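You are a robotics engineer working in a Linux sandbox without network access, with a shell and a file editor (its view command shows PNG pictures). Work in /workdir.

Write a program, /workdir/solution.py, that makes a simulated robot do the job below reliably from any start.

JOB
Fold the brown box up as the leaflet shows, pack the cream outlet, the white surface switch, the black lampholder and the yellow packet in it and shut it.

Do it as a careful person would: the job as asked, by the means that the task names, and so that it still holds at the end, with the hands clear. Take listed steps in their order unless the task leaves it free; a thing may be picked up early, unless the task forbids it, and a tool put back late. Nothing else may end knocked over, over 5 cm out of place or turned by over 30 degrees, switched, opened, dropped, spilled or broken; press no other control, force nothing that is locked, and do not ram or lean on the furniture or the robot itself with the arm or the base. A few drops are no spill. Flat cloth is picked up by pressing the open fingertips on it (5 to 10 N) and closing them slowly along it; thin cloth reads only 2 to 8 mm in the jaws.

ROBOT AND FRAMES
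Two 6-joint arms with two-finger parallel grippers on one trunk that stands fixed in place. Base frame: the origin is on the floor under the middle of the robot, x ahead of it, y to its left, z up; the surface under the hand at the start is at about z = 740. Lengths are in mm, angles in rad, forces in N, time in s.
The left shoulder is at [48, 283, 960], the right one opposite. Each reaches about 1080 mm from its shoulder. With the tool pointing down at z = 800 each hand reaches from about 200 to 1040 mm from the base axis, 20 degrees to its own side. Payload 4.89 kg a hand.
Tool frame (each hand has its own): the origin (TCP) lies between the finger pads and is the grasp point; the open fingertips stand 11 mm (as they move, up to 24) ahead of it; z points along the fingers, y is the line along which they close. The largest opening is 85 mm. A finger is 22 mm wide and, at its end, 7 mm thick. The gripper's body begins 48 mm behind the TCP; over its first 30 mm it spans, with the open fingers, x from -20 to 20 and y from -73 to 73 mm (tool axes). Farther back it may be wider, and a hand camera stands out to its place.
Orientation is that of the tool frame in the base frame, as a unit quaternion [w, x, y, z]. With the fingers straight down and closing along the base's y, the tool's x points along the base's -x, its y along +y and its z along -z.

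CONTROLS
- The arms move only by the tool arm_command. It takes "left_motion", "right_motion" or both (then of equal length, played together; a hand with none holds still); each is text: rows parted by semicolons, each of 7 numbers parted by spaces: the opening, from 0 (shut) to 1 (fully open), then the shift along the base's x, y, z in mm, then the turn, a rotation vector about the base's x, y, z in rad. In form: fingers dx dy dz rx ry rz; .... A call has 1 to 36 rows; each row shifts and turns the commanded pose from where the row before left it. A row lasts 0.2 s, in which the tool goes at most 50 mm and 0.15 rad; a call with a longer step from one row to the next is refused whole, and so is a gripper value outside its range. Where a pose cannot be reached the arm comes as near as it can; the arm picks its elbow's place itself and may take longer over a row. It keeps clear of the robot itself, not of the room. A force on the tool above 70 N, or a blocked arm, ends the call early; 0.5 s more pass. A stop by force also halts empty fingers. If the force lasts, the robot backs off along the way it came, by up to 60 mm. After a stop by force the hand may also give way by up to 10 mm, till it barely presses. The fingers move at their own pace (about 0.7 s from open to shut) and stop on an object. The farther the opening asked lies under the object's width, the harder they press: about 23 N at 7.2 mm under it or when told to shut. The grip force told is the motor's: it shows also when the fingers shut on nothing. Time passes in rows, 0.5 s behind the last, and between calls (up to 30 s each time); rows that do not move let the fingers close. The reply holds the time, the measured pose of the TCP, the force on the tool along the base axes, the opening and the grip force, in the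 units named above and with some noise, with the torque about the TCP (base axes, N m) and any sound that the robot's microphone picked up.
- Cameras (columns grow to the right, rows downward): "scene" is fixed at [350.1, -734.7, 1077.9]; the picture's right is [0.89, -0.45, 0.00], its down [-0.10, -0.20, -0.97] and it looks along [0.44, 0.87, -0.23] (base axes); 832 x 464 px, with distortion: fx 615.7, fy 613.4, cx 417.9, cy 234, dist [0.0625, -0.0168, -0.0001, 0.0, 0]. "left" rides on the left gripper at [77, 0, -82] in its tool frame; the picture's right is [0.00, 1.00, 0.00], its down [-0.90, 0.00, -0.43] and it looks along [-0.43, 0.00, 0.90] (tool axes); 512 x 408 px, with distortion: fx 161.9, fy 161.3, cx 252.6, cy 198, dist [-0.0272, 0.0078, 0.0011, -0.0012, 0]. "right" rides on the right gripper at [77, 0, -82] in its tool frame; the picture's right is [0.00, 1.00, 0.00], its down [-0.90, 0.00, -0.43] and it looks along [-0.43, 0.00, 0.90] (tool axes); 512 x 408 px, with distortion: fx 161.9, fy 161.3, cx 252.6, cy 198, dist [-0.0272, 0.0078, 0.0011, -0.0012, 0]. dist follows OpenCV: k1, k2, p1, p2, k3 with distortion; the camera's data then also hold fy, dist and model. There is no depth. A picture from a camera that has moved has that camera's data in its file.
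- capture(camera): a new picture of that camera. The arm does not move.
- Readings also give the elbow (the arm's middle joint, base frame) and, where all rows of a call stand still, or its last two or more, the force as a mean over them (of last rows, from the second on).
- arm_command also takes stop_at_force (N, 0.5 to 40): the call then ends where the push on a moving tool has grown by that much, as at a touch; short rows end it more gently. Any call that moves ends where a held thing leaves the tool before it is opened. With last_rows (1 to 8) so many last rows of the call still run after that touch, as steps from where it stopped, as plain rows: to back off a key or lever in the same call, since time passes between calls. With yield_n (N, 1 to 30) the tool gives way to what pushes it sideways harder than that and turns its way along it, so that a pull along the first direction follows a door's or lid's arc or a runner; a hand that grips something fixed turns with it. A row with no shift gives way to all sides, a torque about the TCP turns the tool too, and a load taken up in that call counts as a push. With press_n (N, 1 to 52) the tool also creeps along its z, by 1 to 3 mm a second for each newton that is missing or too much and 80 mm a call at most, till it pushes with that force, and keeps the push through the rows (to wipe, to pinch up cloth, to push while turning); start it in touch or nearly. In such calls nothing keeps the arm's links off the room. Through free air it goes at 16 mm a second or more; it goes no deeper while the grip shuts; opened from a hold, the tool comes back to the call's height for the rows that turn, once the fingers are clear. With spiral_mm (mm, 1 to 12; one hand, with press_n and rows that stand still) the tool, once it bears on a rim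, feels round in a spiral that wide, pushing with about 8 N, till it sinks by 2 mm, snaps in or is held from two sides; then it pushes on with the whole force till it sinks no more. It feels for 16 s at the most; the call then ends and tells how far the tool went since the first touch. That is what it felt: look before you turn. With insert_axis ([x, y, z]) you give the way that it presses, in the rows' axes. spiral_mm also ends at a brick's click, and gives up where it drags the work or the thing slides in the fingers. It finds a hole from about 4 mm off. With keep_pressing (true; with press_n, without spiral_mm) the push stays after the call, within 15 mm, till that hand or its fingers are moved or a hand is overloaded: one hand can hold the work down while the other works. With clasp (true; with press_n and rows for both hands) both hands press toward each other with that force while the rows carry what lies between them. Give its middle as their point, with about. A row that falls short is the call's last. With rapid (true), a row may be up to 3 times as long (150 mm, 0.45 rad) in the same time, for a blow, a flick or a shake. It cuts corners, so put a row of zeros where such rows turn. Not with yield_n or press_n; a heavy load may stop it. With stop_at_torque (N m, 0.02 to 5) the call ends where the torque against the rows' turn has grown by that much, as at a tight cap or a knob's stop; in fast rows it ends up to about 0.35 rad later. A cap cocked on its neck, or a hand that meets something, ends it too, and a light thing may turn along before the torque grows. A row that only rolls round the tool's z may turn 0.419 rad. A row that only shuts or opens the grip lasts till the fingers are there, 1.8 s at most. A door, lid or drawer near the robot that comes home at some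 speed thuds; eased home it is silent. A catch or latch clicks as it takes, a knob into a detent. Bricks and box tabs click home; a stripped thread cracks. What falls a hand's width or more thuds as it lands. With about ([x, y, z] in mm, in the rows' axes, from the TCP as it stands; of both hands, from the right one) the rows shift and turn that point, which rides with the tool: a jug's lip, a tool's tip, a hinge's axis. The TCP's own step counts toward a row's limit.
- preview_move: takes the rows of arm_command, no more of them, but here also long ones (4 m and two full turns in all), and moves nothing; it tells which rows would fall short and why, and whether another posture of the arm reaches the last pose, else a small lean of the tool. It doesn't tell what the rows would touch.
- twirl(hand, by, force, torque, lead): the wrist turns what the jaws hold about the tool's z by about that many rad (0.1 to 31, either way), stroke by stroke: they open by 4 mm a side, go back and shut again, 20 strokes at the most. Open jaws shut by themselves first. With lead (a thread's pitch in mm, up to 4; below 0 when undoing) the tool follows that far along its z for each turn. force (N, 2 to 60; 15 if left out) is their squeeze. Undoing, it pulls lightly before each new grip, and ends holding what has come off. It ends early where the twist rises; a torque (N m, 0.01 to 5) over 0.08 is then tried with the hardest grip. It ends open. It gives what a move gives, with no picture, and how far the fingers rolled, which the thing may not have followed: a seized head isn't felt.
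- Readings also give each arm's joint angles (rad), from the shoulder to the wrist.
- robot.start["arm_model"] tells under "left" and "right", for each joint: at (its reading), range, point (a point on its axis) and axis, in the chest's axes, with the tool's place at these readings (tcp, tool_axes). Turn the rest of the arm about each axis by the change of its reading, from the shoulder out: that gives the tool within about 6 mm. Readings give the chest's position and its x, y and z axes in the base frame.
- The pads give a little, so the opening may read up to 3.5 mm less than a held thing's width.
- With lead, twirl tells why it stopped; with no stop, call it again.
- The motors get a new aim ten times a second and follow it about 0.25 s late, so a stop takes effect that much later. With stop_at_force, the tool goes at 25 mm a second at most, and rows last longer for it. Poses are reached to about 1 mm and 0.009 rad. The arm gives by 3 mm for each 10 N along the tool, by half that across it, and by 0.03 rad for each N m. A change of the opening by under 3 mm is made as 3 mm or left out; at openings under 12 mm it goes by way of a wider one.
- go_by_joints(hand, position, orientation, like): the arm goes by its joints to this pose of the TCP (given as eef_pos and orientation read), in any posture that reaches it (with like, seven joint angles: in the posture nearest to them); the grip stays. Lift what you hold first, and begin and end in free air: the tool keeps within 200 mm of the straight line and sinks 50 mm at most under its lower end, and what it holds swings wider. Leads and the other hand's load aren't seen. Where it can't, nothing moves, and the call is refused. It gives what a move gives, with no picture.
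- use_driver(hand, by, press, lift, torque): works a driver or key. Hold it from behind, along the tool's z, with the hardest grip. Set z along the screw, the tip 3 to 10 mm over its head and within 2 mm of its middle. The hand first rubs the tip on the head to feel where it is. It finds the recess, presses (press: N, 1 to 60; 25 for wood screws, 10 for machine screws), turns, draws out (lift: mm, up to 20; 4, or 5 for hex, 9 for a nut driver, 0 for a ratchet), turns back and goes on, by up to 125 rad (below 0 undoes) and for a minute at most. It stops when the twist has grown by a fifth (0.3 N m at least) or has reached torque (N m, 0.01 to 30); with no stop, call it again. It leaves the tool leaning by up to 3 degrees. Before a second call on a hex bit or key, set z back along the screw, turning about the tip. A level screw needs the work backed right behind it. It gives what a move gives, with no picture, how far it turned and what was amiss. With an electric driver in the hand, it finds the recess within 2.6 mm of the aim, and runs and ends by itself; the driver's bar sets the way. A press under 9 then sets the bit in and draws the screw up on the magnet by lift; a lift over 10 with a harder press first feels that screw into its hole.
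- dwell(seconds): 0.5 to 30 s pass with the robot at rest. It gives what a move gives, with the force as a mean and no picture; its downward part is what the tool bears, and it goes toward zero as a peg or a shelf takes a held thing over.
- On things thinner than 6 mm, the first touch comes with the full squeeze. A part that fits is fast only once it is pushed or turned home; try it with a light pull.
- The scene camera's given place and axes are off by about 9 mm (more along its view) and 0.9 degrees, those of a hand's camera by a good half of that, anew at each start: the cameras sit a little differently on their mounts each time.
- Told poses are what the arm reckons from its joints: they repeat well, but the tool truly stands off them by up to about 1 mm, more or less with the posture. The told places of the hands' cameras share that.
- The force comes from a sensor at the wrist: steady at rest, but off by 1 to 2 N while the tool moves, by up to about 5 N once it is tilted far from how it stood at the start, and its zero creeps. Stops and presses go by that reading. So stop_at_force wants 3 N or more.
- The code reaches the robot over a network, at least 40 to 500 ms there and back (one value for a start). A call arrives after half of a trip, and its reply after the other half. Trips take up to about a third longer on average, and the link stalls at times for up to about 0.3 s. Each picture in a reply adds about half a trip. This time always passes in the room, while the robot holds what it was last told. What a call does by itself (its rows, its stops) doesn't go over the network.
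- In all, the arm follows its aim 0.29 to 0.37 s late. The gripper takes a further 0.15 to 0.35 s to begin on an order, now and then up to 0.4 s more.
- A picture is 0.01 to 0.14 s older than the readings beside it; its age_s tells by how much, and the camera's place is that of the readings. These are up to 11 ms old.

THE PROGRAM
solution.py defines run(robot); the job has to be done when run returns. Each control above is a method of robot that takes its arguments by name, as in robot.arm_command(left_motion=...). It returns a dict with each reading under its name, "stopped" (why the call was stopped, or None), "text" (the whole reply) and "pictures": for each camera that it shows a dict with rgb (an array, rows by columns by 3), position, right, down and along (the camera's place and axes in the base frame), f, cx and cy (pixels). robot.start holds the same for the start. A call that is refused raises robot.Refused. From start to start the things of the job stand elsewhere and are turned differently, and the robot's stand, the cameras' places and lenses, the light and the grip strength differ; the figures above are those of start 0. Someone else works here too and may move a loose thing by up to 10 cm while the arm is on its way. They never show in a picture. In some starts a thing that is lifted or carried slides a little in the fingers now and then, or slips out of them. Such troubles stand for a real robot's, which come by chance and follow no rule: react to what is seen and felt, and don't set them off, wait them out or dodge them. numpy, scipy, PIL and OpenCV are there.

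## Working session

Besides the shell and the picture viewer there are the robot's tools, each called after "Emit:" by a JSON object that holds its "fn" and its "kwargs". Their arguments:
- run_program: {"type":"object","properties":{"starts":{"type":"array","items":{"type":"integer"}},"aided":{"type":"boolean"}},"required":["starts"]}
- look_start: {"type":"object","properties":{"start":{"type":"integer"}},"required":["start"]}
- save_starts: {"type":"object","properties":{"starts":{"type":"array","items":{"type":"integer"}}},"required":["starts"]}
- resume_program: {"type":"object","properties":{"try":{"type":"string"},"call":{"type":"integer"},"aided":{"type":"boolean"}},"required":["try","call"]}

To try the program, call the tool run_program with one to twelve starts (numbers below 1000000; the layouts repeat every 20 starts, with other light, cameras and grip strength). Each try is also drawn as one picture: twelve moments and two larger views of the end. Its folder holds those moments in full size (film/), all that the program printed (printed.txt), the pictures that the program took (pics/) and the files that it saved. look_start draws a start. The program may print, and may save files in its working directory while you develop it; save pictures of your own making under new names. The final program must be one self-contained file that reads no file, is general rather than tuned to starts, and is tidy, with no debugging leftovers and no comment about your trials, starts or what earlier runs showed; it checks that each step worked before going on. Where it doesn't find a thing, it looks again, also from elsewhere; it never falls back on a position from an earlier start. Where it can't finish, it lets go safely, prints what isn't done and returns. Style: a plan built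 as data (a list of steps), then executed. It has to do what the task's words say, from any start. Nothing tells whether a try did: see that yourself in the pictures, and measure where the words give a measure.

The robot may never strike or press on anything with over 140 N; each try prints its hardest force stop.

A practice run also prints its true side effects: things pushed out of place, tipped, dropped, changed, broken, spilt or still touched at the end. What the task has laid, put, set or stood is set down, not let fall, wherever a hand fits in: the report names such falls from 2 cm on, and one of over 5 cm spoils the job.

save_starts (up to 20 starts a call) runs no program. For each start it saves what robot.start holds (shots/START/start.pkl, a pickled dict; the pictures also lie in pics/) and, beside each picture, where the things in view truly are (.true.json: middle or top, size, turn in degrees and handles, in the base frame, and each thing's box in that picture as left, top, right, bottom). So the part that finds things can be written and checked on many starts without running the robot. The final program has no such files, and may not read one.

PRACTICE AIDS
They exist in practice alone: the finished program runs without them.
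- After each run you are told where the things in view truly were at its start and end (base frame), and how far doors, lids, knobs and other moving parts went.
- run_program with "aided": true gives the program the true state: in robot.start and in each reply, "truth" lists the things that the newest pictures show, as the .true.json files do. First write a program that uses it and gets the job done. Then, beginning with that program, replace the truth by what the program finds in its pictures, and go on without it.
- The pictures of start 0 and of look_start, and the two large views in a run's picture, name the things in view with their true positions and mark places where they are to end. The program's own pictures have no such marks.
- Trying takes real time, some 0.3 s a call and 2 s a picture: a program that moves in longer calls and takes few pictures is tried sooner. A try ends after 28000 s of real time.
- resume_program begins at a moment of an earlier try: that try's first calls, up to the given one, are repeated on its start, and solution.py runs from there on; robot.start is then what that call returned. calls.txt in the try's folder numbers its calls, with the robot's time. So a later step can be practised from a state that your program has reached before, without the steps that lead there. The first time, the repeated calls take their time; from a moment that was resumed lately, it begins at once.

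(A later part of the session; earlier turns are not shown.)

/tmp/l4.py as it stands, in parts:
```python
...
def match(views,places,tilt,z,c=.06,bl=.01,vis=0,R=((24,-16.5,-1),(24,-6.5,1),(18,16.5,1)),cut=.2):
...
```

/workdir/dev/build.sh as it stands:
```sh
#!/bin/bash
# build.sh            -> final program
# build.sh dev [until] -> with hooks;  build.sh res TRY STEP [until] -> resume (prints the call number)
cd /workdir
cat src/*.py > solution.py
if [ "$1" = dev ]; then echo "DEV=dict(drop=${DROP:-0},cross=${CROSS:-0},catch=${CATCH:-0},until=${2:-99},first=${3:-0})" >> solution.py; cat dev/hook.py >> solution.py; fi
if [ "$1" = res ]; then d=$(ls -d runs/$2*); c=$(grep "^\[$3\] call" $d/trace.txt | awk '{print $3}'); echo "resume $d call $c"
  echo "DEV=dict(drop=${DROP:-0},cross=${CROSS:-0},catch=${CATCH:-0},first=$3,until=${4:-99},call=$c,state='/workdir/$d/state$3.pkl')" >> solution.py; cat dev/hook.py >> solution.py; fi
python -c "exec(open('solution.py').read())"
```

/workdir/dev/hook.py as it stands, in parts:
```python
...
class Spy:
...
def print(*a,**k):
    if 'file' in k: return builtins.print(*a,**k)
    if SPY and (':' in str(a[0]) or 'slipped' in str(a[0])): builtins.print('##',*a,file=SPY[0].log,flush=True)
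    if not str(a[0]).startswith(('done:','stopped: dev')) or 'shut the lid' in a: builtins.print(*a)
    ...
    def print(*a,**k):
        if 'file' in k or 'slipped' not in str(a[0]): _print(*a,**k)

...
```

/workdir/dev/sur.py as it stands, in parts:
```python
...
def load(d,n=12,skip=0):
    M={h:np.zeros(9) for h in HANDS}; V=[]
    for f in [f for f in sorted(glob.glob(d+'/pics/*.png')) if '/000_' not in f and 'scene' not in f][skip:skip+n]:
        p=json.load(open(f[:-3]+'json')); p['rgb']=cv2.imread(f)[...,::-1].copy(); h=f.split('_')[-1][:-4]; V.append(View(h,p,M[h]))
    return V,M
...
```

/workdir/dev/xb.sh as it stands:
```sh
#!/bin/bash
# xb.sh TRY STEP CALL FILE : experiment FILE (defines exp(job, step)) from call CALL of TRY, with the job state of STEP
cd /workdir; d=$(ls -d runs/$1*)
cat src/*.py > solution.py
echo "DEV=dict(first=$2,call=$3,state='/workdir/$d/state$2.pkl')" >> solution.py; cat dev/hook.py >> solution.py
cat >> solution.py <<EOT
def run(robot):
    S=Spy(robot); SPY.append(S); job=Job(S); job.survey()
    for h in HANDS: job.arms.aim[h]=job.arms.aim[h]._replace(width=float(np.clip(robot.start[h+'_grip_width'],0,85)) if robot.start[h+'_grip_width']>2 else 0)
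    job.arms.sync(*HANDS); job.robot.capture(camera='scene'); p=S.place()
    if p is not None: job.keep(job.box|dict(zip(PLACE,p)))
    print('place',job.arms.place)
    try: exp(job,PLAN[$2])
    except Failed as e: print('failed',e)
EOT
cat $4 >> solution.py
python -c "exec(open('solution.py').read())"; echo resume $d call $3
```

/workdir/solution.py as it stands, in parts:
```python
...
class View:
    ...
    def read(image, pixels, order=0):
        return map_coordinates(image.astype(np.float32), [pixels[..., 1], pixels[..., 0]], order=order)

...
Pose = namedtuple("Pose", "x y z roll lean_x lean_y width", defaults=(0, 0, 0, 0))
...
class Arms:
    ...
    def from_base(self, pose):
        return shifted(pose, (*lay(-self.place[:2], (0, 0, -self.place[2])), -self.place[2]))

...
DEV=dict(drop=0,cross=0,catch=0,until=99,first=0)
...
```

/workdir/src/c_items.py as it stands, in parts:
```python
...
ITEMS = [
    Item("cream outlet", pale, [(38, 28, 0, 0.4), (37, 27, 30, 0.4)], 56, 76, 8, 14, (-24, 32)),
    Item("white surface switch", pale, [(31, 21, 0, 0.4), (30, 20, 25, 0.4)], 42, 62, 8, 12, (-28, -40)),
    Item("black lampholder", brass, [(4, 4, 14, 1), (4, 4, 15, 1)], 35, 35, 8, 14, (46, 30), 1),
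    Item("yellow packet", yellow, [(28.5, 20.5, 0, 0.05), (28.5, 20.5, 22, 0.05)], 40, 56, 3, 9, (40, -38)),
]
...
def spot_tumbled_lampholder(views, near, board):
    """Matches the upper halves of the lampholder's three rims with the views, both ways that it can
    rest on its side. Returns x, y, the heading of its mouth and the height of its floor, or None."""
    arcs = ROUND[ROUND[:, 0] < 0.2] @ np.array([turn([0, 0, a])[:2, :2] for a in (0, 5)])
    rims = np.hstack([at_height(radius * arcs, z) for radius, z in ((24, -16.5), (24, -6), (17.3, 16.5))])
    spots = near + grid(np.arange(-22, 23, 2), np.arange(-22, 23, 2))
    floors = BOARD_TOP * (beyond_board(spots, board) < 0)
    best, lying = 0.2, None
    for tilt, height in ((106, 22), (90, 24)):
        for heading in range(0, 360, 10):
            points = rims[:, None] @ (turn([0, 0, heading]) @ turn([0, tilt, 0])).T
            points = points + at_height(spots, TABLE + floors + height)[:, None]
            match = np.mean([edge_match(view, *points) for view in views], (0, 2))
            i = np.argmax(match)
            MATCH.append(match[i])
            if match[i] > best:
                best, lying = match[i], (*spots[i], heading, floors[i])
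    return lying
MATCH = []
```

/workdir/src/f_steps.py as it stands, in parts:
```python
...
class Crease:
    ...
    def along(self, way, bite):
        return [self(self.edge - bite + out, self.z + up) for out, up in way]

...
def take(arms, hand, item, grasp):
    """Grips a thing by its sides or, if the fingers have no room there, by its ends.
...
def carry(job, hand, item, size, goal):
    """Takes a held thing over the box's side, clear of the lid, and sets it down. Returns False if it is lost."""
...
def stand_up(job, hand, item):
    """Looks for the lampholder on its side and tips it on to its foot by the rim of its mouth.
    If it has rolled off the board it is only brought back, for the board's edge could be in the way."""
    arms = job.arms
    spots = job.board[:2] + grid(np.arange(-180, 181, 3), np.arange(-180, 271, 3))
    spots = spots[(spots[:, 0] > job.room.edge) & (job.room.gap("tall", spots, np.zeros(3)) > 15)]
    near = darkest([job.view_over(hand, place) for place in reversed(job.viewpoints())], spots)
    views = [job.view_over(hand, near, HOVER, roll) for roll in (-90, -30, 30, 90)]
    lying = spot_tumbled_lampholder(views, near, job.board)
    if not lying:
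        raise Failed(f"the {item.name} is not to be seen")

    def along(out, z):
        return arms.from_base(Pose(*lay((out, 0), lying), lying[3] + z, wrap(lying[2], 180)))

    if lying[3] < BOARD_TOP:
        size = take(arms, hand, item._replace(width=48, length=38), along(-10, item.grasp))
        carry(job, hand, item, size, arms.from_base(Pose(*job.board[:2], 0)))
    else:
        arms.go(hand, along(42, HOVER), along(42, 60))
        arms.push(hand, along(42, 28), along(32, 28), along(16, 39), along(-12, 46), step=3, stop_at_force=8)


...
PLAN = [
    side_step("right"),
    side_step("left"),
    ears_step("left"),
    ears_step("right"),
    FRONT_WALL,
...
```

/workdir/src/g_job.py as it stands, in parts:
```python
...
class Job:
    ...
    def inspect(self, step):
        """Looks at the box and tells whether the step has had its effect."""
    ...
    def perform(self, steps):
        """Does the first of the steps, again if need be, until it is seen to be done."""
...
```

```bash
cd /workdir; grep -n "spot black\|locate\| at \[" runs/102_start700/trace.txt | tail -22 | cut -c1-110; grep -B3 "spot black" runs/102_start700/trace.txt | grep " r(" | tail -12 | cut -c1-90 | head -4;  grep "spot black" runs/102_start707/trace.txt | tail -12 | cut -c1-100
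```

```text
160:  198 spot black none
162:  200 spot black none
164:  202 spot black none
166:  204 spot black none
168:  206 spot black none
185:  232 spot black [641.7 -80.8  24.    0.4] err [-0.3  0.2  0.4]
188:  235 spot black [640.5 -81.2  24.    0.2] err [-1.5 -0.2  0.2]
197:  245 at [719.1 237.9  -8.5] moved [ 0.4  0.  -0.1] err [ 0.3  0.1 -0.1]  c0.007 0s
204:  254 at [719.  238.   -8.5] moved [ 0.3  0.1 -0.1] err [ 0.1  0.2 -0.1]  c0.003 0s
205:  255 spot black none
206:  255 spot black none
210:  259 spot black none
212:  261 spot black none
214:  263 spot black none
216:  265 spot black none
218:  267 spot black none
220:  269 spot black none
234:  293 locate none
236:  296 locate none
238:  299 at [718.7 237.8  -8.5] moved [ 0.  -0.1 -0. ] err [-0.1  0.  -0.1]  c0.003 0s
239:  300 spot black none
240:  300 spot black [771.2 261.   16.   -0.3] err [-0.8  0.  -0.3]
234 443s  r(-29,-326,79.6 r9 l0,0 w85) f[0,0,0]  
250 474s  r(46,29,80.2 r-1 l-15,-19 w43) f[1,0,0]  
251 476s  r(46,30,80.0 r0 l-15,-19 w85) f[1,0,0]  
256 481s  r(0,-190,130.0 r-0 l0,-0 w85) f[0,1,0]  
  375 spot black none
  400 spot black none
  400 spot black none
  404 spot black none
  406 spot black none
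  408 spot black none
  410 spot black none
  412 spot black [ 469.7 -134.4   24.    -0.1] err [-0.3  6.6 -0.1]
  415 spot black none
  418 spot black none
  443 spot black none
  443 spot black none
```

```bash
cd /workdir; python - <<'EOT'
def sub(f,a,b):
    s=open(f).read(); assert s.count(a)==1,(f,a,s.count(a)); open(f,'w').write(s.replace(a,b))
sub('src/c_items.py','            MATCH.append(match[i])\n','')
sub('src/c_items.py','MATCH = []\n','')
sub('src/f_steps.py','''        size = take(arms, hand, item._replace(width=48, length=38), along(-10, item.grasp))
        carry(job, hand, item, size, arms.from_base(Pose(*job.board[:2], 0)))''','''        vacant = np.mean([job.board[:2], *(home[:2] for home in job.homes.values())], 0)
        size = take(arms, hand, item._replace(width=48, length=38), along(-10, item.grasp))
        carry(job, hand, item, size, arms.from_base(Pose(*2 * vacant - job.board[:2], 0)))''')
sub('src/f_steps.py','''        vacant = np.mean([job.board[:2], *(home[:2] for home in job.homes.values())], 0)
''','''        vacant = (job.board[:2] + job.homes[ITEMS[0].name][:2]) / 2
''')
sub('src/f_steps.py','Pose(*2 * vacant - job.board[:2], 0)','Pose(*vacant, 0)')
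EOT
cp -r src my/src_v102; dev/build.sh; echo "DEV=dict(first=14,call=571,state='/workdir/runs/096_start90562/state14.pkl')" >> solution.py; cat dev/hook.py >> solution.py; python - <<'EOT'
import pickle
f='/workdir/runs/096_start90562/state14.pkl'; d=pickle.load(open(f,'rb')); d['box'].update(x=552.4,y=158.9,heading=-2.9,lid=8); d['box']['back wall']=39; d['aim']={h:(0,0,0,0,0,0,85*(h=='right')) for h in d['aim']}; pickle.dump(d,open(f,'wb'))
EOT
```

```text
(no output)
```

Emit:
{"fn": "resume_program", "kwargs": {"try": "096_start90562", "call": 571, "aided": false}}

```text
start 90562: the program ran to its end; ended at 1752 s after 140 calls; force stops 0; side effects: none; picture: runs/103_start90562/film.png
truly, at the start (base frame, mm): brown box middle [623.0, 174.0, 741.0], turned -86.0 degrees; cream outlet middle [681.0, -154.0, 765.0], turned -118.0 degrees; brown box inside top [625.0, 175.0, 743.0], turned -86.0 degrees; white surface switch middle [638.0, -236.0, 763.0], turned -118.0 degrees; black lampholder middle [588.0, -106.0, 766.0], turned -118.0 degrees; yellow packet middle [545.0, -187.0, 761.0], turned -118.0 degrees; brown box back wall middle [729.0, 182.0, 741.0], turned to -0.0 degrees (shut 90.0, open 0.0); brown box left side middle [615.0, 290.0, 741.0], turned to 0.0 degrees (shut 90.0, open 0.0); brown box left back ear middle [721.0, 297.0, 741.0], turned to 0.0 degrees (shut 90.0, open 0.0); brown box front wall middle [517.0, 167.0, 741.0], turned to -0.0 degrees (shut 90.0, open 0.0); brown box right side middle [631.0, 58.0, 741.0], turned to 0.0 degrees (shut 90.0, open 0.0); brown box right back ear middle [736.0, 66.0, 741.0], turned to 0.0 degrees (shut 90.0, open 0.0); brown box lid middle [830.0, 188.0, 741.0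], turned to -0.0 degrees (shut 90.0, open 0.0); brown box left front ear middle [508.0, 283.0, 741.0], turned to -0.0 degrees (shut 90.0, open 0.0); brown box wall top middle [489.0, 165.0, 741.0], turned to -0.0 degrees (shut 90.0, open 0.0); brown box left lid wing middle [826.0, 294.0, 741.0], turned to 0.0 degrees (shut 90.0, open 0.0)
truly, at the end (base frame, mm): brown box middle [552.0, 159.0, 741.0], turned -93.0 degrees; brown box right lid wing middle [551.0, 73.0, 772.0], turned to 92.3 degrees (shut 90.0, open 0.0); brown box left lid wing middle [559.0, 246.0, 772.0], turned to 90.1 degrees (shut 90.0, open 0.0); brown box right side middle [548.0, 67.0, 766.0], turned to 89.2 degrees (shut 90.0, open 0.0); brown box left side middle [557.0, 251.0, 766.0], turned to 89.2 degrees (shut 90.0, open 0.0); brown box wall top middle [474.0, 163.0, 791.0], turned to 88.9 degrees (shut 90.0, open 0.0); brown box lid middle [558.0, 159.0, 790.0], turned to 91.1 degrees (shut 90.0, open 0.0); brown box lid flap middle [482.0, 162.0, 770.0], turned to 88.8 degrees (shut 90.0, open 0.0); brown box front wall middle [471.0, 163.0, 766.0], turned to 89.4 degrees (shut 90.0, open 0.0); brown box back wall middle [634.0, 155.0, 766.0], turned to 89.0 degrees (shut 90.0, open 0.0); small black board middle [616.0, -171.0, 745.0], turned -118.0 degrees
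truly, parts that move: brown box back wall turns from 90 (shut) to 0 (open) degrees: -0 at the start, -0 to 90.5 on the way, 89 at the end; brown box left side turns from 90 (shut) to 0 (open) degrees: 0 at the start, 0 to 89.2 on the way, 89.2 at the end; brown box left back ear turns from 90 (shut) to 0 (open) degrees: 0 at the start, 0 to 90 on the way, 89.5 at the end; brown box front wall turns from 90 (shut) to 0 (open) degrees: -0 at the start, -0 to 89.4 on the way, 89.4 at the end; brown box right side turns from 90 (shut) to 0 (open) degrees: 0 at the start, 0 to 89.2 on the way, 89.2 at the end; brown box right back ear turns from 90 (shut) to 0 (open) degrees: 0 at the start, 0 to 90.2 on the way, 89.9 at the end; brown box lid turns from 90 (shut) to 0 (open) degrees: -0 at the start, -0 to 91.1 on the way, 91.1 at the end; brown box left front ear turns from 90 (shut) to 0 (open) degrees: -0 at the start, -0 to -0 on the way, -0 at the end
done: shut the lid
```

```bash
cd /workdir; cat > dev/e_x.py <<'EOT'
def exp(job,step):
    job.box=job.box|{'left side':81,'right side':81}
    print('done',job.inspect(step),{k:round(job.box[k]) for k in step.folds})
    job.perform(PLAN[3:]); job.perform(PLAN[4:]); job.perform(PLAN[5:])
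EOT
dev/xb.sh 096_start123403 3 172 dev/e_x.py
```

```text
resume runs/096_start123403 call 172
```

Emit:
{"fn": "resume_program", "kwargs": {"try": "096_start123403", "call": 172, "aided": true}}

```text
start 123403: the program ran to its end; ended at 731 s after 133 calls; force stops 1, the hardest at 70 N; side effects: none; picture: runs/104_start123403/film.png
truly, at the start (base frame, mm): brown box middle [683.0, 256.0, 741.0], turned -106.0 degrees; cream outlet middle [698.0, -27.0, 765.0], turned -21.0 degrees; brown box inside top [684.0, 255.0, 743.0], turned -106.0 degrees; white surface switch middle [784.0, -59.0, 763.0], turned -21.0 degrees; black lampholder middle [660.0, -125.0, 766.0], turned -21.0 degrees; yellow packet middle [746.0, -157.0, 761.0], turned -21.0 degrees; brown box right front ear middle [547.0, 174.0, 741.0], turned to -0.0 degrees (shut 90.0, open 0.0); brown box front wall middle [581.0, 285.0, 741.0], turned to -0.0 degrees (shut 90.0, open 0.0); brown box wall top middle [554.0, 293.0, 741.0], turned to -0.0 degrees (shut 90.0, open 0.0); brown box right side middle [650.0, 144.0, 741.0], turned to 0.0 degrees (shut 90.0, open 0.0); brown box inner wall middle [528.0, 301.0, 741.0], turned to -0.0 degrees (shut 90.0, open 0.0); white face plate middle [790.0, -495.0, 757.0], turned -90.0 degrees; brown box left front ear middle [612.0, 397.0, 741.0], turned to -0.0 degrees (shut 90.0, open 0.0); brown box right back ear middle [751.0, 114.0, 741.0], turned to 0.0 degrees (shut 90.0, open 0.0); brown box back wall middle [785.0, 226.0, 741.0], turned to -0.0 degrees (shut 90.0, open 0.0); brown box left side middle [715.0, 367.0, 741.0], turned to 0.0 degrees (shut 90.0, open 0.0)
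truly, at the end (base frame, mm): brown box middle [631.0, 266.0, 742.0], turned -100.0 degrees; cream outlet middle [698.0, -27.0, 765.0], turned -21.0 degrees; brown box inside top [633.0, 266.0, 743.0], turned -100.0 degrees; white surface switch middle [784.0, -59.0, 763.0], turned -21.0 degrees; black lampholder middle [660.0, -125.0, 766.0], turned -21.0 degrees; yellow packet middle [746.0, -157.0, 761.0], turned -21.0 degrees; brown box left side middle [647.0, 356.0, 766.0], turned to 89.1 degrees (shut 90.0, open 0.0); brown box right side middle [615.0, 175.0, 766.0], turned to 89.1 degrees (shut 90.0, open 0.0); brown box wall top middle [554.0, 280.0, 791.0], turned to 87.7 degrees (shut 90.0, open 0.0); brown box left back ear middle [720.0, 316.0, 766.0], turned to 88.7 degrees (shut 90.0, open 0.0); brown box right back ear middle [697.0, 189.0, 766.0], turned to 88.6 degrees (shut 90.0, open 0.0); brown box inner wall middle [557.0, 279.0, 767.0], turned to 91.4 degrees (shut 90.0, open 0.0); brown box front wall middle [550.0, 280.0, 766.0], turned to 89.4 degrees (shut 90.0, open 0.0); brown box back wall middle [736.0, 247.0, 742.0], turned to 0.1 degrees (shut 90.0, open 0.0); brown box left lid wing middle [857.0, 333.0, 742.0], turned to 0.1 degrees (shut 90.0, open 0.0); brown box right lid wing middle [820.0, 125.0, 742.0], turned to 0.0 degrees (shut 90.0, open 0.0)
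truly, parts that move: brown box right front ear turns from 90 (shut) to 0 (open) degrees: -0 at the start, -0 to 108.6 on the way, 89.6 at the end; brown box front wall turns from 90 (shut) to 0 (open) degrees: -0 at the start, -0 to 91.9 on the way, 89.4 at the end; brown box wall top turns from 90 (shut) to 0 (open) degrees: -0 at the start, -0.5 to 97 on the way, 87.7 at the end; brown box right side turns from 90 (shut) to 0 (open) degrees: 0 at the start, 0 to 92 on the way, 89.1 at the end; brown box inner wall turns from 90 (shut) to 0 (open) degrees: -0 at the start, -1 to 108.5 on the way, 91.4 at the end; brown box left front ear turns from 90 (shut) to 0 (open) degrees: -0 at the start, -0 to 106.5 on the way, 89.6 at the end; brown box right back ear turns from 90 (shut) to 0 (open) degrees: 0 at the start, 0 to 133.2 on the way, 88.6 at the end; brown box back wall turns from 90 (shut) to 0 (open) degrees: -0 at the start, -0 to 0.1 on the way, 0.1 at the end
place [624. 262. -11.]
done False {'right front ear': 90, 'right back ear': 89, 'right side': 70}
```

```bash
cd /workdir; dev/build.sh; awk 'length>120' solution.py; grep -c "DEV\|MATCH\|pickle" solution.py; cp solution.py my/solution_v105.py; rm -rf my/src_v105; cp -r src my/src_v105; python -m pyflakes solution.py 2>&1 | head
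```

```text
0
python3.13: No module named pyflakes
```

Emit:
{"fn": "run_program", "kwargs": {"starts": [41821,801,802,803,804,805,806,807,808,809,810,811], "aided": false}}

```text
start 41821: the program ran to its end; ended at 1510 s after 724 calls; force stops 0; side effects: none; picture: runs/105_start41821/film.png
truly, at the start (base frame, mm): brown box middle [487.0, 47.0, 741.0], turned -92.0 degrees; cream outlet middle [578.0, -187.0, 765.0], turned -99.0 degrees; brown box inside top [488.0, 47.0, 743.0], turned -92.0 degrees; white surface switch middle [563.0, -277.0, 763.0], turned -99.0 degrees; black lampholder middle [474.0, -169.0, 766.0], turned -99.0 degrees; yellow packet middle [459.0, -260.0, 761.0], turned -99.0 degrees; small black board middle [521.0, -223.0, 745.0], turned -99.0 degrees; brown box back wall middle [593.0, 44.0, 741.0], turned to -0.0 degrees (shut 90.0, open 0.0); brown box right back ear middle [589.0, -72.0, 741.0], turned to 0.0 degrees (shut 90.0, open 0.0); brown box right side middle [483.0, -69.0, 741.0], turned to 0.0 degrees (shut 90.0, open 0.0); brown box lid middle [694.0, 41.0, 741.0], turned to -0.0 degrees (shut 90.0, open 0.0); brown box left back ear middle [596.0, 160.0, 741.0], turned to 0.0 degrees (shut 90.0, open 0.0); brown box left side middle [490.0, 163.0, 741.0], turned to 0.0 degrees (shut 90.0, open 0.0); brown box right lid wing middle [694.0, -65.0, 741.0], turned to 0.0 degrees (shut 90.0, open 0.0); brown box front wall middle [380.0, 50.0, 741.0], turned to -0.0 degrees (shut 90.0, open 0.0); brown box left lid wing middle [700.0, 146.0, 741.0], turned to 0.0 degrees (shut 90.0, open 0.0)
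truly, at the end (base frame, mm): brown box middle [446.0, 16.0, 741.0], turned -83.0 degrees; cream outlet middle [418.0, 43.0, 758.0], turned -84.0 degrees; brown box inside top [448.0, 16.0, 743.0], turned -83.0 degrees; white surface switch middle [424.0, -27.0, 756.0], turned -83.0 degrees; black lampholder middle [489.0, 50.0, 759.0], turned -92.0 degrees; yellow packet middle [490.0, -19.0, 754.0], turned -83.0 degrees; brown box left side middle [435.0, 107.0, 766.0], turned to 89.1 degrees (shut 90.0, open 0.0); brown box right side middle [457.0, -75.0, 766.0], turned to 89.1 degrees (shut 90.0, open 0.0); brown box left lid wing middle [593.0, 122.0, 845.0], turned to 90.6 degrees (shut 90.0, open 0.0); brown box right lid wing middle [614.0, -50.0, 845.0], turned to 92.2 degrees (shut 90.0, open 0.0); brown box wall top middle [368.0, 7.0, 791.0], turned to 88.9 degrees (shut 90.0, open 0.0); brown box left back ear middle [516.0, 90.0, 766.0], turned to 89.1 degrees (shut 90.0, open 0.0); brown box right back ear middle [532.0, -38.0, 766.0], turned to 89.0 degrees (shut 90.0, open 0.0); small black board middle [521.0, -223.0, 745.0], turned -99.0 degrees; brown box front wall middle [365.0, 6.0, 766.0], turned to 89.4 degrees (shut 90.0, open 0.0); brown box lid flap middle [658.0, 42.0, 906.0], turned to 62.2 degrees (shut 90.0, open 0.0)
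truly, parts that move: brown box back wall turns from 90 (shut) to 0 (open) degrees: -0 at the start, -0 to 85.2 on the way, 39.7 at the end; brown box right back ear turns from 90 (shut) to 0 (open) degrees: 0 at the start, 0 to 156.8 on the way, 89 at the end; brown box right side turns from 90 (shut) to 0 (open) degrees: 0 at the start, 0 to 133.8 on the way, 89.1 at the end; brown box lid turns from 90 (shut) to 0 (open) degrees: -0 at the start, -0 to 26 on the way, 8.6 at the end; brown box left back ear turns from 90 (shut) to 0 (open) degrees: 0 at the start, 0 to 157.9 on the way, 89.1 at the end; brown box left side turns from 90 (shut) to 0 (open) degrees: 0 at the start, 0 to 133.7 on the way, 89.1 at the end; brown box right lid wing turns from 90 (shut) to 0 (open) degrees: 0 at the start, 0 to 154.3 on the way, 92.2 at the end; brown box front wall turns from 90 (shut) to 0 (open) degrees: -0 at the start, -0 to 92.1 on the way, 89.4 at the end
done: raise the right side
done: raise the left side
done: turn in the left ears
done: turn in the right ears
done: raise the front wall
done: roll in the inner wall
done: raise the back wall
done: lay the lid down
done: fold the flap
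done: fold the left wing
done: fold the right wing
done: stand the lid up
done: pack the cream outlet
done: pack the white surface switch
done: pack the black lampholder
done: pack the yellow packet
shut the lid: the box is not to be seen
shut the lid: the box is not to be seen
shut the lid: the box is not to be seen
shut the lid: the box is not to be seen
shut the lid: the box is not to be seen
stopped: 5 attempts to shut the lid have failed
not done: shut the lid

start 801: the program ran to its end; ended at 1484 s after 647 calls; force stops 0; side effects: none; picture: runs/105_start801/film.png
truly, at the start (base frame, mm): brown box middle [487.0, 47.0, 741.0], turned -92.0 degrees; cream outlet middle [578.0, -187.0, 765.0], turned -99.0 degrees; brown box inside top [488.0, 47.0, 743.0], turned -92.0 degrees; white surface switch middle [563.0, -277.0, 763.0], turned -99.0 degrees; black lampholder middle [474.0, -169.0, 766.0], turned -99.0 degrees; yellow packet middle [459.0, -260.0, 761.0], turned -99.0 degrees; card box leaflet middle [820.0, -313.0, 873.0], turned -92.0 degrees; brown box back wall middle [593.0, 44.0, 741.0], turned to -0.0 degrees (shut 90.0, open 0.0); brown box left back ear middle [596.0, 160.0, 741.0], turned to 0.0 degrees (shut 90.0, open 0.0); brown box left side middle [490.0, 163.0, 741.0], turned to 0.0 degrees (shut 90.0, open 0.0); brown box lid middle [694.0, 41.0, 741.0], turned to -0.0 degrees (shut 90.0, open 0.0); brown box left lid wing middle [700.0, 146.0, 741.0], turned to 0.0 degrees (shut 90.0, open 0.0); brown box right back ear middle [589.0, -72.0, 741.0], turned to 0.0 degrees (shut 90.0, open 0.0); brown box right side middle [483.0, -69.0, 741.0], turned to 0.0 degrees (shut 90.0, open 0.0); brown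 box front wall middle [380.0, 50.0, 741.0], turned to -0.0 degrees (shut 90.0, open 0.0); brown box left front ear middle [383.0, 166.0, 741.0], turned to -0.0 degrees (shut 90.0, open 0.0)
truly, at the end (base frame, mm): brown box middle [428.0, 8.0, 741.0], turned -77.0 degrees; brown box right lid wing middle [449.0, -75.0, 771.0], turned to 92.9 degrees (shut 90.0, open 0.0); brown box left lid wing middle [410.0, 94.0, 771.0], turned to 89.9 degrees (shut 90.0, open 0.0); brown box right side middle [448.0, -81.0, 766.0], turned to 89.2 degrees (shut 90.0, open 0.0); brown box left side middle [407.0, 98.0, 766.0], turned to 89.2 degrees (shut 90.0, open 0.0); brown box left front ear middle [337.0, 52.0, 766.0], turned to 89.6 degrees (shut 90.0, open 0.0); brown box wall top middle [351.0, -9.0, 791.0], turned to 89.0 degrees (shut 90.0, open 0.0); brown box lid middle [433.0, 9.0, 790.0], turned to 90.4 degrees (shut 90.0, open 0.0); brown box lid flap middle [358.0, -8.0, 770.0], turned to 89.7 degrees (shut 90.0, open 0.0); small black board middle [521.0, -223.0, 745.0], turned -99.0 degrees; brown box front wall middle [348.0, -10.0, 766.0], turned to 89.4 degrees (shut 90.0, open 0.0); brown box back wall middle [507.0, 27.0, 766.0], turned to 89.7 degrees (shut 90.0, open 0.0)
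truly, parts that move: brown box back wall turns from 90 (shut) to 0 (open) degrees: -0 at the start, -0 to 90.5 on the way, 89.7 at the end; brown box left back ear turns from 90 (shut) to 0 (open) degrees: 0 at the start, 0 to 157.1 on the way, 89.6 at the end; brown box left side turns from 90 (shut) to 0 (open) degrees: 0 at the start, 0 to 133.1 on the way, 89.2 at the end; brown box lid turns from 90 (shut) to 0 (open) degrees: -0 at the start, -0 to 90.4 on the way, 90.4 at the end; brown box left lid wing turns from 90 (shut) to 0 (open) degrees: 0 at the start, 0 to 153.8 on the way, 89.9 at the end; brown box right back ear turns from 90 (shut) to 0 (open) degrees: 0 at the start, 0 to 159.7 on the way, 89.6 at the end; brown box right side turns from 90 (shut) to 0 (open) degrees: 0 at the start, 0 to 131.7 on the way, 89.2 at the end; brown box front wall turns from 90 (shut) to 0 (open) degrees: -0 at the start, -0 to 92.3 on the way, 89.4 at the end
done: raise the right side
done: raise the left side
done: turn in the left ears
done: turn in the right ears
done: raise the front wall
done: roll in the inner wall
done: raise the back wall
done: lay the lid down
done: fold the flap
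done: fold the left wing
done: fold the right wing
done: stand the lid up
done: pack the cream outlet
done: pack the white surface switch
done: pack the black lampholder
done: pack the yellow packet
done: shut the lid

start 802: the program ran to its end; ended at 1500 s after 662 calls; force stops 0; side effects: none; picture: runs/105_start802/film.png
truly, at the start (base frame, mm): brown box middle [623.0, 174.0, 741.0], turned -86.0 degrees; cream outlet middle [681.0, -154.0, 765.0], turned -118.0 degrees; brown box inside top [625.0, 175.0, 743.0], turned -86.0 degrees; white surface switch middle [638.0, -236.0, 763.0], turned -118.0 degrees; black lampholder middle [588.0, -106.0, 766.0], turned -118.0 degrees; yellow packet middle [545.0, -187.0, 761.0], turned -118.0 degrees; brown box front wall middle [517.0, 167.0, 741.0], turned to -0.0 degrees (shut 90.0, open 0.0); brown box left front ear middle [508.0, 283.0, 741.0], turned to -0.0 degrees (shut 90.0, open 0.0); brown box wall top middle [489.0, 165.0, 741.0], turned to -0.0 degrees (shut 90.0, open 0.0); brown box inner wall middle [462.0, 163.0, 741.0], turned to -0.0 degrees (shut 90.0, open 0.0); small black board middle [616.0, -171.0, 745.0], turned -118.0 degrees; brown box left side middle [615.0, 290.0, 741.0], turned to 0.0 degrees (shut 90.0, open 0.0); brown box right front ear middle [524.0, 51.0, 741.0], turned to -0.0 degrees (shut 90.0, open 0.0); brown box right side middle [631.0, 58.0, 741.0], turned to 0.0 degrees (shut 90.0, open 0.0); brown box back wall middle [729.0, 182.0, 741.0], turned to -0.0 degrees (shut 90.0, open 0.0); brown box left back ear middle [721.0, 297.0, 741.0], turned to 0.0 degrees (shut 90.0, open 0.0)
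truly, at the end (base frame, mm): brown box middle [556.0, 157.0, 741.0], turned -93.0 degrees; brown box left lid wing middle [562.0, 244.0, 771.0], turned to 90.3 degrees (shut 90.0, open 0.0); brown box right lid wing middle [554.0, 71.0, 771.0], turned to 92.4 degrees (shut 90.0, open 0.0); brown box left side middle [560.0, 249.0, 766.0], turned to 89.2 degrees (shut 90.0, open 0.0); brown box right side middle [551.0, 66.0, 766.0], turned to 89.2 degrees (shut 90.0, open 0.0); brown box wall top middle [477.0, 161.0, 791.0], turned to 88.9 degrees (shut 90.0, open 0.0); brown box lid middle [561.0, 157.0, 790.0], turned to 90.6 degrees (shut 90.0, open 0.0); brown box lid flap middle [484.0, 161.0, 770.0], turned to 89.5 degrees (shut 90.0, open 0.0); brown box front wall middle [474.0, 161.0, 766.0], turned to 89.4 degrees (shut 90.0, open 0.0); brown box back wall middle [637.0, 154.0, 766.0], turned to 89.7 degrees (shut 90.0, open 0.0); small black board middle [616.0, -171.0, 745.0], turned -118.0 degrees
truly, parts that move: brown box front wall turns from 90 (shut) to 0 (open) degrees: -0 at the start, -0 to 92.3 on the way, 89.4 at the end; brown box left front ear turns from 90 (shut) to 0 (open) degrees: -0 at the start, -0 to 157.3 on the way, 89.6 at the end; brown box wall top turns from 90 (shut) to 0 (open) degrees: -0 at the start, -0.9 to 96.8 on the way, 88.9 at the end; brown box inner wall turns from 90 (shut) to 0 (open) degrees: -0 at the start, -1.5 to 108.1 on the way, 90.3 at the end; brown box left side turns from 90 (shut) to 0 (open) degrees: 0 at the start, 0 to 133.8 on the way, 89.2 at the end; brown box right front ear turns from 90 (shut) to 0 (open) degrees: -0 at the start, -0 to 156.6 on the way, 89.6 at the end; brown box right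 side turns from 90 (shut) to 0 (open) degrees: 0 at the start, 0 to 132.2 on the way, 89.2 at the end; brown box back wall turns from 90 (shut) to 0 (open) degrees: -0 at the start, -0 to 90.5 on the way, 89.7 at the end
done: raise the right side
done: raise the left side
done: turn in the left ears
done: turn in the right ears
done: raise the front wall
done: roll in the inner wall
done: raise the back wall
done: lay the lid down
done: fold the flap
done: fold the left wing
done: fold the right wing
done: stand the lid up
done: pack the cream outlet
done: pack the white surface switch
done: pack the black lampholder
done: pack the yellow packet
done: shut the lid

start 803: the program ran to its end; ended at 1434 s after 691 calls; force stops 0; side effects: none; picture: runs/105_start803/film.png
truly, at the start (base frame, mm): brown box middle [683.0, 255.0, 741.0], turned -106.0 degrees; cream outlet middle [698.0, -27.0, 765.0], turned -21.0 degrees; brown box inside top [684.0, 255.0, 743.0], turned -106.0 degrees; white surface switch middle [784.0, -59.0, 763.0], turned -21.0 degrees; black lampholder middle [660.0, -125.0, 766.0], turned -21.0 degrees; yellow packet middle [746.0, -158.0, 761.0], turned -21.0 degrees; brown box left front ear middle [612.0, 397.0, 741.0], turned to -0.0 degrees (shut 90.0, open 0.0); brown box front wall middle [581.0, 285.0, 741.0], turned to -0.0 degrees (shut 90.0, open 0.0); brown box wall top middle [554.0, 293.0, 741.0], turned to -0.0 degrees (shut 90.0, open 0.0); brown box left side middle [716.0, 367.0, 741.0], turned to 0.0 degrees (shut 90.0, open 0.0); brown box inner wall middle [528.0, 301.0, 741.0], turned to -0.0 degrees (shut 90.0, open 0.0); brown box right front ear middle [547.0, 174.0, 741.0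], turned to -0.0 degrees (shut 90.0, open 0.0); brown box left back ear middle [817.0, 337.0, 741.0], turned to 0.0 degrees (shut 90.0, open 0.0); small black board middle [722.0, -90.0, 745.0], turned -21.0 degrees; brown box back wall middle [785.0, 225.0, 741.0], turned to -0.0 degrees (shut 90.0, open 0.0); brown box right side middle [650.0, 144.0, 741.0], turned to 0.0 degrees (shut 90.0, open 0.0)
truly, at the end (base frame, mm): brown box middle [583.0, 156.0, 741.0], turned -81.0 degrees; brown box left lid wing middle [571.0, 243.0, 772.0], turned to 90.1 degrees (shut 90.0, open 0.0); brown box right lid wing middle [599.0, 71.0, 772.0], turned to 91.2 degrees (shut 90.0, open 0.0); brown box left side middle [569.0, 247.0, 766.0], turned to 89.2 degrees (shut 90.0, open 0.0); brown box right side middle [598.0, 66.0, 766.0], turned to 89.2 degrees (shut 90.0, open 0.0); brown box wall top middle [506.0, 144.0, 791.0], turned to 87.8 degrees (shut 90.0, open 0.0); brown box lid middle [588.0, 157.0, 790.0], turned to 90.4 degrees (shut 90.0, open 0.0); brown box lid flap middle [513.0, 145.0, 770.0], turned to 89.7 degrees (shut 90.0, open 0.0); brown box front wall middle [502.0, 143.0, 766.0], turned to 89.4 degrees (shut 90.0, open 0.0); brown box back wall middle [664.0, 169.0, 766.0], turned to 89.7 degrees (shut 90.0, open 0.0); small black board middle [722.0, -90.0, 745.0], turned -21.0 degrees
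truly, parts that move: brown box left front ear turns from 90 (shut) to 0 (open) degrees: -0 at the start, -3.1 to 154.2 on the way, 89.6 at the end; brown box front wall turns from 90 (shut) to 0 (open) degrees: -0 at the start, -0 to 91.3 on the way, 89.4 at the end; brown box wall top turns from 90 (shut) to 0 (open) degrees: -0 at the start, -0 to 97.1 on the way, 87.8 at the end; brown box left side turns from 90 (shut) to 0 (open) degrees: 0 at the start, 0 to 136 on the way, 89.2 at the end; brown box inner wall turns from 90 (shut) to 0 (open) degrees: -0 at the start, -0.3 to 108.6 on the way, 91.3 at the end; brown box right front ear turns from 90 (shut) to 0 (open) degrees: -0 at the start, -0 to 157 on the way, 89.6 at the end; brown box left back ear turns from 90 (shut) to 0 (open) degrees: 0 at the start, -3 to 158.6 on the way, 89.6 at the end; brown box back wall turns from 90 (shut) to 0 (open) degrees: -0 at the start, -0 to 90.5 on the way, 89.7 at the end
done: raise the right side
done: raise the left side
done: turn in the left ears
done: turn in the right ears
done: raise the front wall
done: roll in the inner wall
done: raise the back wall
done: lay the lid down
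done: fold the flap
done: fold the left wing
done: fold the right wing
done: stand the lid up
done: pack the cream outlet
done: pack the white surface switch
done: pack the black lampholder
done: pack the yellow packet
done: shut the lid

start 804: the program ran to its end; ended at 1611 s after 653 calls; force stops 0; side effects: none; picture: runs/105_start804/film.png
truly, at the start (base frame, mm): brown box middle [495.0, 105.0, 741.0], turned -93.0 degrees; cream outlet middle [559.0, -235.0, 765.0], turned -136.0 degrees; brown box inside top [497.0, 105.0, 743.0], turned -93.0 degrees; white surface switch middle [493.0, -299.0, 763.0], turned -136.0 degrees; black lampholder middle [486.0, -160.0, 766.0], turned -136.0 degrees; yellow packet middle [420.0, -224.0, 761.0], turned -136.0 degrees; brown box back wall middle [602.0, 99.0, 741.0], turned to -0.0 degrees (shut 90.0, open 0.0); brown box left back ear middle [608.0, 215.0, 741.0], turned to 0.0 degrees (shut 90.0, open 0.0); brown box left side middle [502.0, 221.0, 741.0], turned to 0.0 degrees (shut 90.0, open 0.0); brown box lid middle [702.0, 93.0, 741.0], turned to -0.0 degrees (shut 90.0, open 0.0); white face plate middle [590.0, -595.0, 757.0], turned -90.0 degrees; brown box left lid wing middle [712.0, 198.0, 741.0], turned to 0.0 degrees (shut 90.0, open 0.0); brown box right back ear middle [594.0, -17.0, 741.0], turned to 0.0 degrees (shut 90.0, open 0.0); brown box right side middle [488.0, -11.0, 741.0], turned to 0.0 degrees (shut 90.0, open 0.0); brown box right lid wing middle [699.0, -13.0, 741.0], turned to 0.0 degrees (shut 90.0, open 0.0); black module frame middle [710.0, -595.0, 761.0], turned -90.0 degrees
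truly, at the end (base frame, mm): brown box middle [440.0, 37.0, 741.0], turned -74.0 degrees; brown box right lid wing middle [466.0, -45.0, 771.0], turned to 92.5 degrees (shut 90.0, open 0.0); brown box left lid wing middle [418.0, 121.0, 771.0], turned to 90.0 degrees (shut 90.0, open 0.0); brown box right side middle [466.0, -51.0, 766.0], turned to 89.2 degrees (shut 90.0, open 0.0); brown box left side middle [415.0, 126.0, 766.0], turned to 89.2 degrees (shut 90.0, open 0.0); brown box wall top middle [365.0, 16.0, 791.0], turned to 87.2 degrees (shut 90.0, open 0.0); brown box lid middle [445.0, 39.0, 790.0], turned to 90.5 degrees (shut 90.0, open 0.0); small black board middle [492.0, -231.0, 745.0], turned -136.0 degrees; brown box lid flap middle [372.0, 18.0, 770.0], turned to 89.7 degrees (shut 90.0, open 0.0); brown box inner wall middle [369.0, 17.0, 767.0], turned to 92.0 degrees (shut 90.0, open 0.0); brown box front wall middle [362.0, 15.0, 766.0], turned to 89.4 degrees (shut 90.0, open 0.0); brown box back wall middle [519.0, 60.0, 766.0], turned to 89.7 degrees (shut 90.0, open 0.0); card box leaflet middle [819.0, -262.0, 873.0], turned -85.0 degrees
truly, parts that move: brown box back wall turns from 90 (shut) to 0 (open) degrees: -0 at the start, -0 to 90.5 on the way, 89.7 at the end; brown box left back ear turns from 90 (shut) to 0 (open) degrees: 0 at the start, -0.8 to 157.7 on the way, 89.6 at the end; brown box left side turns from 90 (shut) to 0 (open) degrees: 0 at the start, 0 to 134.6 on the way, 89.2 at the end; brown box lid turns from 90 (shut) to 0 (open) degrees: -0 at the start, -0 to 90.5 on the way, 90.5 at the end; brown box left lid wing turns from 90 (shut) to 0 (open) degrees: 0 at the start, 0 to 158.6 on the way, 90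 at the end; brown box right back ear turns from 90 (shut) to 0 (open) degrees: 0 at the start, 0 to 156.9 on the way, 89.6 at the end; brown box right side turns from 90 (shut) to 0 (open) degrees: 0 at the start, 0 to 133.4 on the way, 89.2 at the end; brown box right lid wing turns from 90 (shut) to 0 (open) degrees: 0 at the start, 0 to 154.8 on the way, 92.5 at the end
done: raise the right side
done: raise the left side
done: turn in the left ears
done: turn in the right ears
done: raise the front wall
done: roll in the inner wall
done: raise the back wall
done: lay the lid down
done: fold the flap
done: fold the left wing
done: fold the right wing
done: stand the lid up
done: pack the cream outlet
done: pack the white surface switch
done: pack the black lampholder
the yellow packet has slipped out of the jaws
done: pack the yellow packet
done: shut the lid

start 805: the program ran to its end; ended at 1547 s after 642 calls; force stops 0; side effects: none; picture: runs/105_start805/film.png
truly, at the start (base frame, mm): brown box middle [547.0, 238.0, 741.0], turned -92.0 degrees; cream outlet middle [583.0, -134.0, 765.0], turned 99.0 degrees; brown box inside top [549.0, 238.0, 743.0], turned -92.0 degrees; white surface switch middle [568.0, -44.0, 763.0], turned 99.0 degrees; black lampholder middle [686.0, -118.0, 766.0], turned 99.0 degrees; yellow packet middle [672.0, -27.0, 761.0], turned 99.0 degrees; brown box left side middle [552.0, 354.0, 741.0], turned to 0.0 degrees (shut 90.0, open 0.0); brown box left back ear middle [657.0, 350.0, 741.0], turned to 0.0 degrees (shut 90.0, open 0.0); brown box left front ear middle [444.0, 358.0, 741.0], turned to -0.0 degrees (shut 90.0, open 0.0); brown box back wall middle [653.0, 234.0, 741.0],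 turned to -0.0 degrees (shut 90.0, open 0.0); brown box left lid wing middle [762.0, 335.0, 741.0], turned to 0.0 degrees (shut 90.0, open 0.0); brown box front wall middle [441.0, 242.0, 741.0], turned to -0.0 degrees (shut 90.0, open 0.0); small black board middle [625.0, -82.0, 745.0], turned 99.0 degrees; brown box wall top middle [413.0, 244.0, 741.0], turned to -0.0 degrees (shut 90.0, open 0.0); brown box lid middle [754.0, 229.0, 741.0], turned to -0.0 degrees (shut 90.0, open 0.0); brown box inner wall middle [385.0, 245.0, 741.0], turned to -0.0 degrees (shut 90.0, open 0.0)
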